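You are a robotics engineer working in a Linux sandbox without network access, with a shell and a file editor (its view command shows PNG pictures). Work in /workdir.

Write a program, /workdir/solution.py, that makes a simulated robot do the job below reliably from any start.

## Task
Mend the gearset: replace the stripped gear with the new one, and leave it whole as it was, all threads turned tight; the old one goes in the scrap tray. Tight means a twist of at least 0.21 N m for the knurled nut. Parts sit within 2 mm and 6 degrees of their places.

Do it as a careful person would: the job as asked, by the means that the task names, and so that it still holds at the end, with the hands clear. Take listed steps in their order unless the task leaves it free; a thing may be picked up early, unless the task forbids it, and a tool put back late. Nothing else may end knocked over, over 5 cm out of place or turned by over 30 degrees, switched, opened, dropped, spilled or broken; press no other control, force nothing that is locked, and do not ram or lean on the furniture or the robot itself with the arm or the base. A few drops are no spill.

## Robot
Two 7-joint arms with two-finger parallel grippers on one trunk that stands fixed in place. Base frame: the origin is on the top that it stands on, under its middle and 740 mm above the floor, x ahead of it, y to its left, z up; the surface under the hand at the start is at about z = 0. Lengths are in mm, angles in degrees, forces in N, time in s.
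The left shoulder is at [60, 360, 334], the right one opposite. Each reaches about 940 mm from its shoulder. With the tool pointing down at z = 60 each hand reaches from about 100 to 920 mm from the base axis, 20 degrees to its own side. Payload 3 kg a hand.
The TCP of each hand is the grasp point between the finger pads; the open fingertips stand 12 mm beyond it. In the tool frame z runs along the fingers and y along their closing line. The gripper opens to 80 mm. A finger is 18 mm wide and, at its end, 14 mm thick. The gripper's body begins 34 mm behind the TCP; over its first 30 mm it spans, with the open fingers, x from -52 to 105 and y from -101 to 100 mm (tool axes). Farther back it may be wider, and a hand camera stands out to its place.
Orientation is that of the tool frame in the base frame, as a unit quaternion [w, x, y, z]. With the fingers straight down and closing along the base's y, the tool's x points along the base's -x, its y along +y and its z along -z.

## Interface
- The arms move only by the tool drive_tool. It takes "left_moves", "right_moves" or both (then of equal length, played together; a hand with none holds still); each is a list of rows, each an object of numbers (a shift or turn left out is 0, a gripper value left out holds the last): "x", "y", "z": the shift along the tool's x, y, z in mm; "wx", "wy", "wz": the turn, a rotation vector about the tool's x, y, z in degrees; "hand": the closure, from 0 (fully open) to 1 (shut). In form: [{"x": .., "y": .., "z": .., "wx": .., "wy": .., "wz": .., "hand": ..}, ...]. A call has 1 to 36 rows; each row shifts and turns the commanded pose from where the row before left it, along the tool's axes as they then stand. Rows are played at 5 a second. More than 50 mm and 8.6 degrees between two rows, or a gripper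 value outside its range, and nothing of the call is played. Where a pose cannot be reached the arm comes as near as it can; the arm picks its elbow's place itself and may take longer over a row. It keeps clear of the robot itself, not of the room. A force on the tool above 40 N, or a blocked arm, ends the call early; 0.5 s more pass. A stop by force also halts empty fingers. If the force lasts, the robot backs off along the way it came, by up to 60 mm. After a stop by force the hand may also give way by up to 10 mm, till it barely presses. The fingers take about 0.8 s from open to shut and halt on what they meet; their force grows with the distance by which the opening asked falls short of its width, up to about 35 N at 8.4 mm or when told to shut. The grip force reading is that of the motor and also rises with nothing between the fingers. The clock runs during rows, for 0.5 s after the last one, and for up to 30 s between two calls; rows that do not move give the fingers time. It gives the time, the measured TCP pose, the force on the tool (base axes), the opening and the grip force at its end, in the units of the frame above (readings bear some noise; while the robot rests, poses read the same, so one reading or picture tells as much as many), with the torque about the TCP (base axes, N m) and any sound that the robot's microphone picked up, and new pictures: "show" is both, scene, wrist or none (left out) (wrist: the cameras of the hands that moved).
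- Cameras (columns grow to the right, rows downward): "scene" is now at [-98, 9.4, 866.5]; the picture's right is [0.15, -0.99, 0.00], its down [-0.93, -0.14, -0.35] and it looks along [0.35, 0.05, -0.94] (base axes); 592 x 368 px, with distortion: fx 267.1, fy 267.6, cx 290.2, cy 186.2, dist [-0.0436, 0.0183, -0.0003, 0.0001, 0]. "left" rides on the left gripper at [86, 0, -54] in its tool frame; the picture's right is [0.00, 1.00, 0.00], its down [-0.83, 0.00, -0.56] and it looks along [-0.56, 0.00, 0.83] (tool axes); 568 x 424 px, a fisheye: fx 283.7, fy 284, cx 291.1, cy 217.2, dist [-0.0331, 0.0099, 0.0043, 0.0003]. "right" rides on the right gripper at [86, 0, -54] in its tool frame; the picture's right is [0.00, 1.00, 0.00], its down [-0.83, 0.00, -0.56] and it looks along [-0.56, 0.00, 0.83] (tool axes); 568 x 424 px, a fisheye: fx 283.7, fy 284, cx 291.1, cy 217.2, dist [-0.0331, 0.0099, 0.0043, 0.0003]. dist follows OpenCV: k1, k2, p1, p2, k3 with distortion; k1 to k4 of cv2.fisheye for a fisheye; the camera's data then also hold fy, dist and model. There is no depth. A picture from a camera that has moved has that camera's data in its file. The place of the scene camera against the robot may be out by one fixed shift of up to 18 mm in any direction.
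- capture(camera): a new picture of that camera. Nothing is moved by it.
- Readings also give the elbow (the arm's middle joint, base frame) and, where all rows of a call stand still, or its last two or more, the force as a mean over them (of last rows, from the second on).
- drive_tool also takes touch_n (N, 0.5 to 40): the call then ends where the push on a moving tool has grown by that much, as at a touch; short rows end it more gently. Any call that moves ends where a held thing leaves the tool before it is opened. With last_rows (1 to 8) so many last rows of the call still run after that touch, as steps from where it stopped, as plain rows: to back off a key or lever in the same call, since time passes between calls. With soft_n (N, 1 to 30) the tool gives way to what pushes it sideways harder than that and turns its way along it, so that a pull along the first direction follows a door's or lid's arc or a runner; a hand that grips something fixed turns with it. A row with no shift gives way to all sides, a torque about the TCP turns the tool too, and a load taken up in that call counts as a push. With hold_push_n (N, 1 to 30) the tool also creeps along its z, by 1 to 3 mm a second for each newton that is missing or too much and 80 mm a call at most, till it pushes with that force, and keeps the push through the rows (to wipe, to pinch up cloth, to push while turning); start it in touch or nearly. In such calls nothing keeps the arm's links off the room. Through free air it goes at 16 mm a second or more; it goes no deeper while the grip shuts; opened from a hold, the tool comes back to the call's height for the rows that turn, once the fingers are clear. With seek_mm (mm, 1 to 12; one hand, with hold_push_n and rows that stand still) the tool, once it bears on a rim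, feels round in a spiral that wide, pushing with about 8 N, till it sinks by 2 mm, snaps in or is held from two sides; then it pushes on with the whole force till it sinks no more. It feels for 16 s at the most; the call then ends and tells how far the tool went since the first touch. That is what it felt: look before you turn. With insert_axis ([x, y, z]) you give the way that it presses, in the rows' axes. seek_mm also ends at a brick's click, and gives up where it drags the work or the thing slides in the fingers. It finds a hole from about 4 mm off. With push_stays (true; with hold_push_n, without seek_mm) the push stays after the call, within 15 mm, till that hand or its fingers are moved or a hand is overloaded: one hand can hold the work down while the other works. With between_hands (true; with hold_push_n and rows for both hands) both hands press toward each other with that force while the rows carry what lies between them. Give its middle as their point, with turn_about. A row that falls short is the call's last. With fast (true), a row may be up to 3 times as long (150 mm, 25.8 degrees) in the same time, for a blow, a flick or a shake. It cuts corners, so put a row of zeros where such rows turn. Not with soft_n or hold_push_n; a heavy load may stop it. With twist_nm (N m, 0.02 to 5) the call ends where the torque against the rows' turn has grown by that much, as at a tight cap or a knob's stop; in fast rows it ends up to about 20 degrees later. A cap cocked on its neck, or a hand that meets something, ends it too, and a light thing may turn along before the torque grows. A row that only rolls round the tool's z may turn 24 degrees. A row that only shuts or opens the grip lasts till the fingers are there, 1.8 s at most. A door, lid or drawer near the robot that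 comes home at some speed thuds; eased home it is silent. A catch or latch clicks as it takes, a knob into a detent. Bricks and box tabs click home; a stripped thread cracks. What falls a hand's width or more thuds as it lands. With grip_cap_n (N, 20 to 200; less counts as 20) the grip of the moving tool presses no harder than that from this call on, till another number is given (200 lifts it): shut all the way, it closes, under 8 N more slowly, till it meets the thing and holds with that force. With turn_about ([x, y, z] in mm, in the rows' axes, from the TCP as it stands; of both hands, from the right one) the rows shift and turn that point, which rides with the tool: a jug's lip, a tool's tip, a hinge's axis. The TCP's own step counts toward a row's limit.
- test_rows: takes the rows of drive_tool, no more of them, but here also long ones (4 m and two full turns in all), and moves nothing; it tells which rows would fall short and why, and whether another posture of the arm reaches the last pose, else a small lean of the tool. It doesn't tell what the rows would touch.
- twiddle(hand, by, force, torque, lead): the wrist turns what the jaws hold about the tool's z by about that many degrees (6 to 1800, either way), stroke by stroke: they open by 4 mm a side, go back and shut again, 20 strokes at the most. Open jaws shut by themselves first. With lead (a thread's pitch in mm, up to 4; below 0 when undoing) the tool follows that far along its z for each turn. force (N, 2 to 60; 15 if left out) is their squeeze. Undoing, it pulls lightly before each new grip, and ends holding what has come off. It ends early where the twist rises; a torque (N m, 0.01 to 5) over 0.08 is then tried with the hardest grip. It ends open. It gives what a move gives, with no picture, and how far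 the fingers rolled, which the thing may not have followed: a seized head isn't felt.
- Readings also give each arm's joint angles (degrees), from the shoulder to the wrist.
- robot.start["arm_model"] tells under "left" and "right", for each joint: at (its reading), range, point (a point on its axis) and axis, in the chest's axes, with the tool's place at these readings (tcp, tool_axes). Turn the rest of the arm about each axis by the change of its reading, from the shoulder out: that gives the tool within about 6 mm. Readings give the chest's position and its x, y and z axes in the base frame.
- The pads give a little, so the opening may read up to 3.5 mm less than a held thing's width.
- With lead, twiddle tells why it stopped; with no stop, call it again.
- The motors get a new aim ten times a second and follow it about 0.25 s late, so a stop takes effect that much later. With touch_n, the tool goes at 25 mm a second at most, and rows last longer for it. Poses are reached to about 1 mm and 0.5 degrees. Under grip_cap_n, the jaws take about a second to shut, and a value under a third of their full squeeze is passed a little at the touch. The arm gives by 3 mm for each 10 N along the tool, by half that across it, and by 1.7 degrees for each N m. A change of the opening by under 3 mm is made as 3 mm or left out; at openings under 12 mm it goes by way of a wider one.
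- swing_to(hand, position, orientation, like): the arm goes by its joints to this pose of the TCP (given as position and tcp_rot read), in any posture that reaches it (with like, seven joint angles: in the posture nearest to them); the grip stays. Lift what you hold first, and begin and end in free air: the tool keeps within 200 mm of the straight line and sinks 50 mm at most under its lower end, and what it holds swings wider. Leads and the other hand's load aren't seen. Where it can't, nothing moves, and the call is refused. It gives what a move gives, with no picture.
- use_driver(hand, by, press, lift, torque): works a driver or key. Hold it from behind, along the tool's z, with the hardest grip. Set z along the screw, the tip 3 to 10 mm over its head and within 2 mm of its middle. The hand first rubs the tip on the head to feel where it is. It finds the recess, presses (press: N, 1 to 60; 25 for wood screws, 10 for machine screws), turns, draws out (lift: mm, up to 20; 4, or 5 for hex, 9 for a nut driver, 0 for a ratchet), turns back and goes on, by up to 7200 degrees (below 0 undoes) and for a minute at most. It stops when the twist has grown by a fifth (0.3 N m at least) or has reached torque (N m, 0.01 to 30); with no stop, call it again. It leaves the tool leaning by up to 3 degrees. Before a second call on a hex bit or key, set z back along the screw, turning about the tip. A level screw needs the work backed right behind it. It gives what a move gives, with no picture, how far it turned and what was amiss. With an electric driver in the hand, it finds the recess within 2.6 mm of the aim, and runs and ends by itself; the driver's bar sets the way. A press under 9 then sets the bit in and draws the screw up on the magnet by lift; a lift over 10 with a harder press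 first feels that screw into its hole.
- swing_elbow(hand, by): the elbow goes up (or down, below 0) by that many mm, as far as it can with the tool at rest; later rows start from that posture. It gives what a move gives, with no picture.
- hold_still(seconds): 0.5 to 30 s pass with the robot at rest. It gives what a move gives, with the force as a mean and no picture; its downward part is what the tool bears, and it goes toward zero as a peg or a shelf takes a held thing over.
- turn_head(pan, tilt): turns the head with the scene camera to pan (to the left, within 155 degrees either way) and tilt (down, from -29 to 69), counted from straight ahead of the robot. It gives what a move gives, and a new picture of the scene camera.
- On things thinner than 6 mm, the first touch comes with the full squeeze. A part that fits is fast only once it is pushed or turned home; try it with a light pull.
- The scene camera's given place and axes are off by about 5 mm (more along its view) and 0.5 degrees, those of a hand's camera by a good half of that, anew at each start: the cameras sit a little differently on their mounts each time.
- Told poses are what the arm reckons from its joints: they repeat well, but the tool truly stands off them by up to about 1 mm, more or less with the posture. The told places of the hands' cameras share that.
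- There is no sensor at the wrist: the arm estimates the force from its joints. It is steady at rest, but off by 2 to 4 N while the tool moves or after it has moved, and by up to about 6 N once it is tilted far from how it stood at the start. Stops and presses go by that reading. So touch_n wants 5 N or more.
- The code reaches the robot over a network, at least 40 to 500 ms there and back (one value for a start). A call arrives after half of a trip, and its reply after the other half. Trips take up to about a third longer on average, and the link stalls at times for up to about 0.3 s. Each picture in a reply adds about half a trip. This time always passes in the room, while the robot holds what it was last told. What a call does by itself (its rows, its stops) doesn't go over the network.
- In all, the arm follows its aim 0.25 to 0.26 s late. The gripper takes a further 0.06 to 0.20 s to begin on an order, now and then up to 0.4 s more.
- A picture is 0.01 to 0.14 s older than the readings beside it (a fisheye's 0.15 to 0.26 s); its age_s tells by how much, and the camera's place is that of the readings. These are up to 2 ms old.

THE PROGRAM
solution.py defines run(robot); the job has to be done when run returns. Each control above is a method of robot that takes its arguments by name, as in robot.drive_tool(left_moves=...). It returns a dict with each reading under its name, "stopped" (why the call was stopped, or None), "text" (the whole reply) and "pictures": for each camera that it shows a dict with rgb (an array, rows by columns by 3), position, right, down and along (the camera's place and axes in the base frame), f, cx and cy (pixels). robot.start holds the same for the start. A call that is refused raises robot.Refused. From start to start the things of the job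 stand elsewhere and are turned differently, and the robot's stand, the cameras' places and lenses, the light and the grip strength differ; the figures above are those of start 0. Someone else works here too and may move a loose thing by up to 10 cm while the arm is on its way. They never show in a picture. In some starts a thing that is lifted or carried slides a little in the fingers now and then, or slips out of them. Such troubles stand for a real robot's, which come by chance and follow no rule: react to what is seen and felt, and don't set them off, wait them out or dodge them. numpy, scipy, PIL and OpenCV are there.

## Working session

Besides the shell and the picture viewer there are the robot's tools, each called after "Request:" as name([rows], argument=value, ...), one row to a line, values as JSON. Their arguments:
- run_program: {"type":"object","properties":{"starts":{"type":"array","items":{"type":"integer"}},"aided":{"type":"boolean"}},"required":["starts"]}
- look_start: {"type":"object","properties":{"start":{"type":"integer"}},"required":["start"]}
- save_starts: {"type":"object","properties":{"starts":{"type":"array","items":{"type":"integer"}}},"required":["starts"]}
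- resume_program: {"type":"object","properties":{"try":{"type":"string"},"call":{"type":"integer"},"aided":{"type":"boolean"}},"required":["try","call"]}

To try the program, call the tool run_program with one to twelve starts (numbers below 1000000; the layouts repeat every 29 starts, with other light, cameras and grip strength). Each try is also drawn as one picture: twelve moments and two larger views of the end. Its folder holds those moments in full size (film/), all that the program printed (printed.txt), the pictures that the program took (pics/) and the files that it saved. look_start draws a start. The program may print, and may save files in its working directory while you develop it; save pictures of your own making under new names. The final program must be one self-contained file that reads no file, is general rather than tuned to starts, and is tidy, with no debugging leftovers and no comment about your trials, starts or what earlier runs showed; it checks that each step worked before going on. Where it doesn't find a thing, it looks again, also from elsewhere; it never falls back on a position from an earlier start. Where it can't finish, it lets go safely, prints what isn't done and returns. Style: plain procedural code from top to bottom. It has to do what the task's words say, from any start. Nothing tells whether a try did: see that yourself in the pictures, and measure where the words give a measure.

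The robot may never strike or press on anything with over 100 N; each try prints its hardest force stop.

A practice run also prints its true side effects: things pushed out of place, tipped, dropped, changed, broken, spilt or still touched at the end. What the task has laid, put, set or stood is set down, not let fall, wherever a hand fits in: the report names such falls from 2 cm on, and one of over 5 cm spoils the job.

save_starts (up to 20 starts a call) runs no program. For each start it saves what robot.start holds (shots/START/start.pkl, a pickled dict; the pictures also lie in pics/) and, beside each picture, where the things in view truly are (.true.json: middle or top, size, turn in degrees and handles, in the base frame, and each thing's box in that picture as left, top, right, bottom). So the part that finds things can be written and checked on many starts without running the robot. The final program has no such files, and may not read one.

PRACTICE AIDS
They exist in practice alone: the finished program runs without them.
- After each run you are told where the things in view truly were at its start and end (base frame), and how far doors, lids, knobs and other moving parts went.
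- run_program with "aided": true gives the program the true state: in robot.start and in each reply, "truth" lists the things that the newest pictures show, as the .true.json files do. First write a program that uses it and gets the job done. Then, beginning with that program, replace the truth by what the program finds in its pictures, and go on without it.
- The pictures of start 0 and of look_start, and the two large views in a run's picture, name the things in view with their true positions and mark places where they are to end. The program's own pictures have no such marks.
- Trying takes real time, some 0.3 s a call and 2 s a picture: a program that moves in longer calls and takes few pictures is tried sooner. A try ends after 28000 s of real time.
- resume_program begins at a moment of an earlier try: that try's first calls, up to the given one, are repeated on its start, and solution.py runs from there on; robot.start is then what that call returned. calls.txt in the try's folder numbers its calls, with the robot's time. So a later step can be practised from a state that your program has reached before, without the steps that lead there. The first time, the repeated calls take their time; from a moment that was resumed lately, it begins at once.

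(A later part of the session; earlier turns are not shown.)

```bash
cd /workdir && ls && wc -l src/*.py && cat build.sh && cat dev/ed.py && cat src/80_job.py
```

```text
build.sh
dev
final.py
pics
runs
shots
solution.py
src
start0
  110 src/10_base.py
  117 src/20_shapes.py
  192 src/30_fit.py
  233 src/40_find.py
  303 src/50_plan.py
  184 src/60_move.py
  178 src/70_survey.py
  571 src/80_job.py
 1888 total
#!/bin/bash
cd /workdir; cat src/[1-8]*.py > final.py; if [ "$1" = final ]; then cp final.py solution.py; else cat final.py dev/tail.py > solution.py; fi; python -m pyflakes final.py 2>/dev/null; python -c "import ast;ast.parse(open('solution.py').read())"; wc -l final.py
import re,glob
def _find(name):
    for f in sorted(glob.glob('/workdir/src/*.py')):
        s=open(f).read(); m=re.search(r'^def %s\(.*?(?=^\S|\Z)'%name,s,re.S|re.M) if False else re.search(r'^def %s\(.*\n(?:(?:[ \t].*)?\n)*'%name,s+'\n',re.M)
        if m: return f,s,m
    raise KeyError(name)
def setfn(name,text):
    f,s,m=_find(name); rest=s[m.end():]
    open(f,'w').write(s[:m.start()]+(text.strip('\n')+('\n\n\n' if rest else '\n\n') if text.strip() else '')+rest)
def after(name,text):
    f,s,m=_find(name); setfn(name,m.group(0).rstrip('\n')+'\n\n\n'+text.strip('\n'))
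def sub(old,new,count=1):
    hits=[f for f in sorted(glob.glob('/workdir/src/*.py')) if old in open(f).read()]
    assert hits,('missing',old)
    n=sum(open(f).read().count(old) for f in hits)
    assert count==0 or n==count,('count',n,old)
    for f in hits:
        s=open(f).read(); open(f,'w').write(s.replace(old,new))
def show(*names):
    for n in names: print(_find(n)[2].group(0).rstrip('\n')+'\n')
if __name__=='__main__':
    import sys; show(*sys.argv[1:])

# ---------------------------------------------------------------- taking and laying down

LEANS = (0, -10, -18, 10, 20, 30, 40)
PLAY = 18  # by how much the open fingers are wider than what they take


def by_an_arm(name, frame):
    """An upside-down retainer is gripped between the end of an arm and the far side of its hub."""
    return name == RETAINER and frame[2, 2] < 0


def span_of(name, frame):
    return 58.0 if by_an_arm(name, frame) else 2 * PARTS[name]["radius"]


def grasps(name, frame, leans):
    """The tool poses that take a part across its middle, and what speaks against each."""
    part, goals, costs = PARTS[name], [], []
    fingers = hand_points(span_of(name, frame) + PLAY)
    axis = frame[:3, 2] * np.sign(frame[2, 2])
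    over = axis if slant_of(frame) < 60 else np.array([0, 0, 1.0])
    turns = np.arange(30, 360, 60) if by_an_arm(name, frame) else np.arange(7.5 * (name == NEW), 360, 15)
    for turn in turns:
        across, centre = (frame @ spun(turn))[:3, 1], middle(name, frame)
        if abs(across[2]) > 0.55:
            continue
        if by_an_arm(name, frame):
            centre = centre + 15.5 * across * (1 if turn % 120 == 90 else -1)
        level = pose()
        level[:3, 1], level[:3, 2] = across, (across * across[2] - (0, 0, 1)) / np.sqrt(1 - across[2] ** 2)
        level[:3, 0] = np.cross(across, level[:3, 2])
        square = np.degrees(np.arctan2(-axis @ level[:3, 0], -axis @ level[:3, 2]))
        for lean in ([square] if abs(square) < 45 else []) + [lean for lean in leans if abs(lean - square) > 4]:
            goal = pose(centre + over * (part["grip"] - part["height"] / 2)) @ level @ pose(turn=(0, lean, 0))
            sunk = 0.2 - carried(goal, fingers)[:, 2].min()
            for up in np.maximum((0, 2.5), min(sunk, 5)):
                goals.append(raised(goal, up))
                costs.append(8 * up + 40 * abs(across[2]) + (lean != square) * (45 + 0.5 * abs(lean - square)))
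    return goals, costs


def lift_for(job, name):
    """How far over its place a part is clear of what is round it."""
    on_top = np.linalg.norm((job.poses[name] - job.poses[MOTOR])[:2, 3]) < 70
    return max(25, 148 - middle(name, job.poses[name])[2]) if on_top else 60


def drag(job, name):
    """Press the shut fingertips on a part that no hand can grip, and draw it to a more open place."""
    maps, points, frame = obstacles(job, name), hand_points(0), job.poses[name]
    top = np.array([*middle(name, frame)[:2], carried(frame, SHAPES[name].edges[:, :3])[:, 2].max()])
    goals = np.array([downward(top + (0, 0, 11), yaw, lean) for yaw in range(0, 360, 15) for lean in LEANS])
    room = ndimage.distance_transform_edt(maps.snug < 30)
    for pull in sorted(ring(70, 0, 24)[:, :3], key=lambda pull: -heights_at(room, top + pull)):
        way = np.linspace(0, pull, 8)
        clear = np.min([clearance(maps.snug, pose(step) @ goals, points) for step in way], 0) > 0
        if not clear.any() or heights_at(maps.snug, top + way).max() > top[2] - 10:
            continue
        for hand in HANDS:
            set_width(job, hand, 0)
            ways = rank(job, hand, maps, goals[clear], np.zeros(clear.sum()), 60, points)
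            goal = hover(job, hand, obstacles(job), ways, 60)
            if goal is not None:
                if drive(job, hand, raised(goal, 14), 8, touch_n=10):
                    drive(job, hand, raised(goal, -10), 2, touch_n=6)
                    drive(job, hand, pose(pull) @ job.aim[hand], 4, touch_n=20)
                rise(job, hand, goal[2, 3] + 60)
                job.poses[name] = pose(pull) @ frame
                return


def approach(job, name, hands):
    """Bring an open hand down round a part, looking first; `hands` tells what speaks against each hand."""
    for _ in range(3):
        planned, lift, leans = job.poses[name], lift_for(job, name), () if is_on_peg(job, name) else LEANS
        maps, width = obstacles(job, name), span_of(name, planned) + PLAY
        goals, costs = grasps(name, planned, leans)
        ways = {hand: rank(job, hand, maps, goals, np.add(costs, hands[hand]), lift, hand_points(width))
                for hand in hands}
        for hand in sorted((hand for hand in hands if ways[hand]), key=lambda hand: ways[hand][0][0]):
            set_width(job, hand, width)
            goal = hover(job, hand, obstacles(job), ways[hand], lift)
            if goal is not None:
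                break
        else:
            if not is_on_peg(job, name):
                drag(job, name)
            lose(job, name, job.poses[name])
            raise Setback(f"no hand gets at the {name}")
        observe(job, name, look(job, hand))
        shift = middle(name, job.poses[name]) - middle(name, planned)
        if np.linalg.norm(shift) < 10 and planned[:3, 2] @ job.poses[name][:3, 2] > 0.9:
            goal = min(grasps(name, job.poses[name], leans)[0],
                       key=lambda other: askew(other, goal) + apart(other, pose(shift) @ goal))
            drive(job, hand, raised(goal, lift))
            drive(job, hand, raised(goal, 25), touch_n=15)
            if drive(job, hand, goal, 5, touch_n=10) or apart(job.aim[hand], goal) < 2.5:
                return hand
            rise(job, hand, goal[2, 3] + lift)
            lose(job, name, job.poses[name])
            raise Setback(f"the hand met something on its way down to the {name}")
    raise Setback(f"the {name} does not stay in its place")


def grip(job, hand, name, frame):
    """Shut the fingers; says whether they stand as wide as the part, and opens them again if not."""
    span = span_of(name, frame)
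    set_width(job, hand, 0)
    if -(9 if name == OLD else 4.5) < width_of(job, hand) - span < 2.5:
        return True
    set_width(job, hand, span + PLAY)
    return False


def hold(job, hand, name, frame):
    """Count the part at this pose as held; the fingers have drawn it to their middle."""
    held = inverse(tool_of(job, hand)) @ frame
    if not by_an_arm(name, frame):
        held[1, 3] -= middle(name, held)[1]
    job.poses.pop(name, None)
    job.held[hand] = name, held


def take(job, name, hands):
    """Pick a part up and lift it clear; gives the hand."""
    hand = approach(job, name, hands)
    height = job.aim[hand][2, 3] + lift_for(job, name)
    if not grip(job, hand, name, job.poses[name]):
        rise(job, hand, height)
        lose(job, name, job.poses[name])
        raise Setback(f"the fingers did not close on the {name}")
    hold(job, hand, name, job.poses[name])
    if not rise(job, hand, height):
        release(job, hand, height)
        raise Setback(f"the {name} did not come free")
    return hand


def release(job, hand, height):
    """Let go and draw the hand up to this height."""
    name, frame = job.held.pop(hand)
    job.poses[name] = tool_of(job, hand) @ frame
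    set_width(job, hand, width_of(job, hand) + PLAY)
    rise(job, hand, height)


def measure_hold(job, hand, shot):
    """Measure how the part sits in the fingers, where it may have slid.

    Its distance from the camera is unsure, so a small shift across the fingers is put down to that.
    """
    name, known = job.held[hand]
    starts = [nudged(known, (x, 0, z, 0, 0, 0)) for x, z in ((0, 0), (3, 0), (-3, 0), (0, 3), (0, -3), (0, 6), (0, 9))]
    frames = [nudged(start, fit(SHAPES[name], [shot], lambda x, shot: shot.tool @ nudged(start, x),
                                (2, 1, 2, 0.1, 0.1, 3), (6, 4, 3, 2, 1.5, 1.5))) for start in starts]
    matches = [match_of(SHAPES[name], [shot], shot.tool @ frame) for frame in frames]
    frame = frames[np.argmax(matches)]
    sight = middle(name, frame) - job.mounts[hand][:3, 3]
    excess = (frame - known)[0, 3] / sight[0]
    if max(matches) > HELD_MATCH:
        job.held[hand] = name, pose(-excess * sight) @ frame if abs(excess) < 0.045 else frame


def held_solids(job, hand):
    name, frame = job.held[hand]
    return [moved_solid(tool_of(job, hand) @ frame, solid) for solid in SHAPES[name].solids]


def ways_down(job, hand, maps, places, costs, lift):
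    """The ranked ways to lay the held part, as flat as can be, on one of these places."""
    name, frame = job.held[hand]
    goals, totals = [], []
    square = np.degrees(np.arctan(-frame[0, 2] / frame[2, 2]))
    for lean in [*LEANS, np.clip(-square, -18, 40)]:
        for yaw in range(0, 360, 15 if len(places) < 30 else 30):
            turn = downward((0, 0, 0), yaw, lean)
            lowest = np.vstack([carried(turn @ frame, SHAPES[name].edges[:, :3]), carried(turn, hand_points(0))])
            frames = np.tile(turn, (len(places), 1, 1))
            frames[:, :3, 3] = places - (*middle(name, turn @ frame)[:2], lowest[:, 2].min() - 0.1)
            goals.append(frames)
            totals.append(costs + 2 * slant_of(turn @ frame) + 60 * (name in SIDED and (turn @ frame)[2, 2] < 0))
    points = hand_points(width_of(job, hand) + PLAY)
    return rank(job, hand, maps, np.vstack(goals), np.concatenate(totals), lift, points)


def set_down(job, hand, goal, lift, floor):
    """Lower the held part till it touches, let go and see how it lies."""
    name = job.held[hand][0]
    if not drive(job, hand, raised(goal, 14), 8, touch_n=10) or (
            not drive(job, hand, raised(goal, -5), 2, touch_n=6) and job.aim[hand][2, 3] > goal[2, 3] + 12):
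        rise(job, hand, goal[2, 3] + lift)
        shun(job, goal, 55, 30)
        raise Setback(f"something is in the way under the {name}")
    release(job, hand, goal[2, 3] + lift)
    job.poses[name] = laid_flat(name, job.poses[name], floor)
    observe(job, name, look(job, hand))


def behind_something(job, base, places):
    """For each place: whether an arm from this base would have to reach over something tall."""
    lines = base + np.linspace(0, 1, 60)[:, None, None] * (places - base)
    return ((heights_at(job.room, lines) > 140) & (np.linalg.norm(lines - base, axis=2) > 180)).any(0)


def lay_on_bench(job, hand, next_hand):
    """Lay the held part on a free place close by, from where `next_hand` can take it."""
    maps, grid = obstacles(job), GRID[::8, ::8]
    gap = heights_at(CELL * ndimage.distance_transform_edt(maps.snug == 0), grid)
    room = heights_at(CELL * ndimage.distance_transform_edt(maps.snug < 40), grid)
    free = (gap > extent_of(SHAPES[job.held[hand][0]]) + 24) & (grid[..., 0] > 110)
    places = np.column_stack([grid[free], np.zeros(free.sum())])
    costs = 0.1 * np.linalg.norm(places[:, :2] - job.aim[hand][:2, 3], axis=1) + 0.3 * (110 - room[free]).clip(0)
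    costs += 0.1 * np.linalg.norm(places - job.poses[MOTOR][:3, 3], axis=1)
    costs += 0.4 * (190 - np.linalg.norm(places, axis=1)).clip(0)
    if NEW in job.poses:
        costs += 0.4 * (120 - np.linalg.norm(places - job.poses[NEW][:3, 3], axis=1)).clip(0)
    for user in HANDS:
        base = job.arms[user].point[0, :2]
        span = np.linalg.norm(places[:, :2] - base, axis=1)
        if user in (hand, next_hand):
            costs += (3 if user == next_hand else 0.4) * (np.abs(span - 560) - 200).clip(0)
            costs += 80 * behind_something(job, base, places[:, :2])
        else:
            costs += 0.4 * (290 - span).clip(0)
    best = np.argsort(costs)[:150]
    ways = ways_down(job, hand, maps, places[best], costs[best], 60) if len(best) else []
    if not ways:
        raise GiveUp("there is no free place on the bench")
    goal = hover(job, hand, maps, ways, 60)
    if goal is None:
        shun(job, ways[0][1], 30)
        raise Setback("the hand does not get to the free place")
    set_down(job, hand, goal, 60, 0)


def turn_over(job, giver):
    """Pass a part that is held upside-down to the other hand, which takes it from the far side."""
    taker, maps = other_hand(giver), obstacles(job)
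    name, frame = job.held[giver]
    toward = 90 if giver == "left" else -90
    places = [pose((x, y, z), (0, 0, heading)) @ pose(turn=(toward, 0, 0)) @ spun(turn)
              for x in (220, 280, 340) for y in (-60, 0, 60) for z in (220, 280, 340, 400)
              for heading in (-25, 0, 25) for turn in range(0, 360, 45)]
    offers = rank(job, giver, maps, places, [0.1 * place[2, 3] for place in places], 0, skin_of(job, giver))
    crosswise = [frame @ downward((0, 0, PARTS[name]["grip"] + 1), yaw_of(inverse(frame)) + turn) for turn in (90, -90)]
    goals = [offer @ grasp for _, offer, _ in offers for grasp in crosswise]
    ways = rank(job, taker, maps, goals, np.repeat([cost for cost, _, _ in offers], 2), 0, hand_points(60))
    rest(job, taker)
    for _, goal, joints in ways[:12:3]:
        _, offer, offer_joints = offers[np.argmin([apart(other, goal) + askew(other, goal) for other in goals]) // 2]
        back = goal @ pose((0, 0, -90))
        set_width(job, taker, 2 * PARTS[name]["radius"] + PLAY)
        if travel(job, giver, maps, offer_joints, offer) and travel(
                job, taker, maps, solve(job.arms[taker], back[None], joints[None])[0][0], back):
            break
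    else:
        raise GiveUp(f"the hands cannot meet to turn the {name} over")
    measure_hold(job, giver, look(job, giver))
    part = tool_of(job, giver) @ job.held[giver][1]
    goal = part @ inverse(offer @ frame) @ goal
    drive(job, taker, goal @ pose((0, 0, -30)))
    drive(job, taker, goal, 4, touch_n=8)
    passed = apart(job.aim[taker], goal) < 5 and grip(job, taker, name, pose())
    if passed:
        del job.held[giver]
        job.held[taker] = name, inverse(tool_of(job, taker)) @ part
        set_width(job, giver, width_of(job, giver) + PLAY)
    free = giver if passed else taker
    drive(job, free, job.aim[free] @ pose((0, 0, -90)))
    rest(job, free)


# ---------------------------------------------------------------- the scrap tray

def in_tray(job, name):
    if TRAY not in job.poses:
        return False
    x, y, z = middle(name, inverse(job.poses[TRAY]) @ job.poses[name])
    return abs(x) < 44 and abs(y) < 29 and z < 20


def lay_in_tray(job, hand):
    """Lay the held gear in the tray; says False if this hand cannot get there."""
    maps, planned = obstacles(job), job.poses[TRAY]
    offsets = np.array([(x, y, 0) for x in (-15, 0, 15) for y in (-8, 0, 8)])
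    places = carried(levelled(planned), offsets) + (0, 0, TRAY_FLOOR)
    ways = ways_down(job, hand, maps, places, 0.3 * np.abs(offsets).sum(1), 100)
    goal = hover(job, hand, maps, [way for way in ways if way[0] < 110], 100)
    if goal is None:
        return False
    match, frame = best_fit(SHAPES[TRAY], [look(job, hand)], [planned], (3, 3, 1, 0.1, 0.1, 2),
                            solids_of(job, TRAY) + held_solids(job, hand))
    if match < TRAY_MATCH:
        lose(job, TRAY, planned)
        shun(job, planned, 170)
        return False
    job.poses[TRAY] = frame
    goal = pose((*(frame - planned)[:2, 3], 0)) @ goal
    drive(job, hand, raised(goal, 50))
    set_down(job, hand, goal, 100, TRAY_FLOOR)
    return True


def scrap(job, name):
    """One move of the stripped gear toward the tray."""
    if TRAY not in job.poses:
        search(job, TRAY)
    spans = {hand: np.linalg.norm(job.arms[hand].point[0, :2] - job.poses[TRAY][:2, 3]) for hand in HANDS}
    better = job.worker if spans[job.worker] > 270 else other_hand(job.worker)
    hand = take(job, name, either_hand(job, name, better))
    if not lay_in_tray(job, hand):
        job.failed.append((name, hand))
        lay_on_bench(job, hand, other_hand(hand))


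# ---------------------------------------------------------------- the nut

def roll(job, by, lead, step=20, **options):
    """Turn the working hand clockwise, as seen from above, and let it sink by `lead` for each turn."""
    count, sink = int(abs(by) / step) + 1, lead * by / 360
    goal = job.aim[job.worker] @ pose((0, 0, sink), (0, 0, by))
    return play(job, job.worker, [{"wz": by / count, "z": sink / count}] * count, goal, **options)


def free_roll(job, sense):
    """How far the working hand may turn, up to half a turn, clockwise (sense 1) or against it (-1)."""
    hand, turns = job.worker, sense * np.arange(10, 191, 10)
    wrist = joints_of(job, hand)[6] + roll_sense(job.arms[hand]) * turns
    low, high = job.arms[hand].limits[6]
    tools = np.array([job.aim[hand] @ spun(turn) for turn in turns])
    free = (clearance(job.room, tools, hand_points(60)) > 0) & (wrist > low + 15) & (wrist < high - 15)
    return sense * 10.0 * min(18, np.cumprod(free).sum())


def centre_on_nut(job, height):
    hand = job.worker
    drive(job, hand, downward((*job.poses[MOTOR][:2, 3], height), yaw_of(job.aim[hand]) + 180), 5)


def regrip_nut(job, sense, height):
    """Open, wind the hand back from a stroke in this sense, and shut it round the nut again at this height."""
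    hand = job.worker
    set_width(job, hand, 44)
    roll(job, free_roll(job, -sense), 0)
    centre_on_nut(job, height)
    if not grip(job, hand, NUT, pose()):
        rise(job, hand, 165)
        lose(job, NUT, job.poses[MOTOR])
        raise Setback("the fingers did not close on the nut")


def nut_is_loose(job):
    """Pull lightly at the nut; a loose one stays lifted."""
    hand = job.worker
    start, height = job.aim[hand], tool_of(job, hand)[2, 3]
    drive(job, hand, raised(start, 4), 1)
    if tool_of(job, hand)[2, 3] > height + 2.5:
        return True
    drive(job, hand, start, 1)
    return False


def undo_nut(job):
    """Turn the nut off its thread, stroke by stroke, and lift it clear."""
    hand = approach(job, NUT, {job.worker: 0})
    held = inverse(tool_of(job, hand)) @ job.poses[NUT]
    job.tight = False
    for _ in range(24):
        regrip_nut(job, -1, job.aim[hand][2, 3])
        roll(job, free_roll(job, -1), PITCH)
        if nut_is_loose(job):
            hold(job, hand, NUT, tool_of(job, hand) @ held)
            rise(job, hand, 155)
            return hand
    set_width(job, hand, 44)
    rise(job, hand, 165)
    raise Setback("the nut does not come off")


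def twiddle_nut(job):
    """Let the wrist turn the nut on; says whether it came up against the torque and stands a second try."""
    hand, height = job.worker, seat_of(job, NUT)[2, 3] + PARTS[NUT]["grip"] + 1
    set_width(job, hand, 44)
    centre_on_nut(job, height)
    reply = note(job, job.robot.twiddle(hand=hand, by=1800, lead=PITCH, force=30, torque=TORQUE))
    job.aim[hand] = tool_of(job, hand)
    if "rose to the torque" not in (reply["stopped"] or ""):
        return False
    regrip_nut(job, 1, height)
    roll(job, 24, 0, 2, twist_nm=0.85 * TORQUE)
    return "torque grew" in (job.now["stopped"] or "")


def tighten_nut(job):
    """Start the nut, which the hand stands round, on its thread and turn it down till it is tight."""
    hand = job.worker
    for _ in range(4):
        regrip_nut(job, 1, job.aim[hand][2, 3])
        roll(job, free_roll(job, 1), PITCH, 10, twist_nm=TORQUE)
    if nut_is_loose(job):
        hold(job, hand, NUT, pose((*job.aim[hand][:2, 3], job.aim[hand][2, 3] - PARTS[NUT]["grip"])))
        rise(job, hand, 155)
        raise Setback("the nut did not take to its thread")
    tight = any(twiddle_nut(job) for _ in range(6))
    set_width(job, hand, 50)
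    rise(job, hand, 158)
    observe(job, NUT, look(job, hand))
    job.tight = tight
    if not tight:
        raise Setback("the nut does not come tight")


# ---------------------------------------------------------------- taking apart and building up

def either_hand(job, name, better):
    """What speaks against each hand for a part: that it is not the better one, or has failed with it."""
    return {hand: 45 * (hand != better) + 150 * job.failed.count((name, hand)) for hand in HANDS}


def take_off(job, name):
    hand = undo_nut(job) if name == NUT and is_on_peg(job, NUT) else take(job, name, either_hand(job, name, job.worker))
    lay_on_bench(job, hand, job.worker)


def is_off(job, name):
    x, y, z = middle(name, inverse(job.poses[MOTOR]) @ job.poses[name])
    return z < 40 or np.hypot(x, y) > 80


def seat_turns(job, name):
    """The turns about its axis with which the part fits its seat."""
    return np.arange(0, 360, PARTS[name]["turn"] or 15) + (job.phase if name == NEW else 0)


def aim_at_seat(job, hand):
    """Look at the held part and its seat; gives the tool pose, near the present one, that seats it."""
    shot = look(job, hand)
    measure_hold(job, hand, shot)
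    name, frame = job.held[hand]
    register(job, shot, held_solids(job, hand))
    seat = pose(seat_of(job, name)[:3, 3], (0, 0, yaw_of(job.poses[MOTOR])))
    if name == NEW:
        job.phase = tooth_phase(job, shot, held_solids(job, hand))
    turns = seat_turns(job, name) if PARTS[name]["turn"] else [yaw_of(inverse(seat) @ shot.tool @ frame)]
    return min((seat @ spun(turn) @ inverse(frame) for turn in turns), key=lambda goal: askew(shot.tool, goal))


def push(job, hand, rows, **options):
    """Press the held part straight down while the rows are played."""
    down = (-job.aim[hand][2, :3]).tolist()
    if "seek_mm" in options:
        options["insert_axis"] = down
    reply = job.robot.drive_tool(**{hand + "_moves": rows}, hold_push_n=10, **options)
    job.aim[hand] = tool_of(SimpleNamespace(now=reply), hand)
    note(job, reply)


def slide_home(job, hand, goal):
    """Lower the held part onto its peg, feeling for the bore and the turn; says whether it got down to the goal."""
    name = job.held[hand][0]
    drive(job, hand, raised(goal, -1), 2, touch_n=8)
    for _ in range(2):
        if tool_of(job, hand)[2, 3] > goal[2, 3] + 1.5:
            push(job, hand, [{"x": 0}] * 3, seek_mm=3)
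        if tool_of(job, hand)[2, 3] > goal[2, 3] + 1.5 and PARTS[name]["turn"]:
            push(job, hand, [{"wz": 0.8 * sense} for sense in [1] * 6 + [-1] * 12 + [1] * 6])
    return tool_of(job, hand)[2, 3] < goal[2, 3] + 2.5


def insert(job, hand):
    """Put the held part on its shaft or pin; says False if the hand still has it."""
    name, frame = job.held[hand]
    part, maps = PARTS[name], obstacles(job)
    lift, stop = 142 - part["seat"], THREAD if name == NUT else 0
    goals = [seat_of(job, name) @ spun(turn) @ inverse(frame) for turn in seat_turns(job, name)]
    ways = rank(job, hand, maps, goals, np.zeros(len(goals)), lift, hand_points(width_of(job, hand) + PLAY) - (0, 0, 2))
    if hover(job, hand, maps, [way for way in ways if hand == job.worker or way[0] < 50], lift) is None:
        return False
    goal = aim_at_seat(job, hand)
    drive(job, hand, raised(goal, lift))
    drive(job, hand, raised(goal, part["peg"] - part["seat"] + 4), 8, touch_n=10)
    if not slide_home(job, hand, raised(goal, stop)):
        rise(job, hand, goal[2, 3] + lift)
        return False
    if name == NUT:
        job.poses[NUT] = tool_of(job, hand) @ job.held.pop(hand)[1]
        tighten_nut(job)
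    else:
        release(job, hand, goal[2, 3] + lift)
        job.poses[name] = seat_of(job, name)
        observe(job, name, look(job, hand))
    return True


def put_on(job, name):
    """One move of a part toward its seat."""
    if name == NUT and is_on_peg(job, NUT) and job.poses[NUT][2, 2] > 0:
        approach(job, NUT, {job.worker: 0})
        tighten_nut(job)
        return
    hand = take(job, name, either_hand(job, name, job.worker))
    facing = -job.held[hand][1][2, 2] if name in SIDED else abs(job.held[hand][1][2, 2])
    if facing < -0.7:
        turn_over(job, hand)
    elif facing < 0.99:
        shun(job, job.aim[hand], 30)
        lay_on_bench(job, hand, job.worker if name == NUT or (name, hand) in job.failed else hand)
    elif name == NUT and hand != job.worker or not insert(job, hand):
        job.failed += [(name, hand)] * (hand != job.worker)
        lay_on_bench(job, hand, job.worker)


def is_home(job, name):
    return is_seated(job, name) and (name != NUT or job.tight)


def bring(job, name, arrived, move):
    """Repeat a move of a part, looking for it where need be, till it has arrived."""
    for _ in range(14):
        try:
            for hand in list(job.held):
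                lay_on_bench(job, hand, job.worker)
            if name not in job.poses:
                search(job, name)
            if arrived(job, name):
                return
            move(job, name)
        except Setback as trouble:
            print("Setback:", trouble)
    raise GiveUp(f"the {name} could not be brought to its place")


def mend(job):
    job.steps = [("take off", name, is_off, take_off) for name in (NUT, SLEEVE, RETAINER)]
    job.steps += [("scrap", OLD, in_tray, scrap)]
    job.steps += [("put on", name, is_home, put_on) for name in (NEW, RETAINER, SLEEVE, NUT)]
    explore(job)
    while job.steps:
        bring(job, *job.steps[0][1:])
        del job.steps[0]


def let_go(job, hand):
    """Put down what the hand holds, at worst right below it, and draw the arm back."""
    troubles = (Setback, GiveUp, job.robot.Refused)
    for _ in range(2):
        with suppress(*troubles):
            if hand in job.held:
                lay_on_bench(job, hand, hand)
    with suppress(*troubles):
        if hand in job.held:
            drive(job, hand, raised(job.aim[hand], -job.aim[hand][2, 3]), 3, touch_n=6)
            release(job, hand, 170)
    with suppress(*troubles):
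        set_width(job, hand, min(80, width_of(job, hand) + PLAY))
        rise(job, hand, 170)
        if job.room is not None:
            rest(job, hand)


def run(robot):
    job = prepare(robot)
    try:
        mend(job)
        print("The gearset is mended.")
    except (GiveUp, Setback, robot.Refused) as trouble:
        print(f"Stopped, as {trouble}. Not done:", ", ".join(f"{verb} the {name}" for verb, name, _, _ in job.steps))
    finally:
        for hand in HANDS:
            let_go(job, hand)
```

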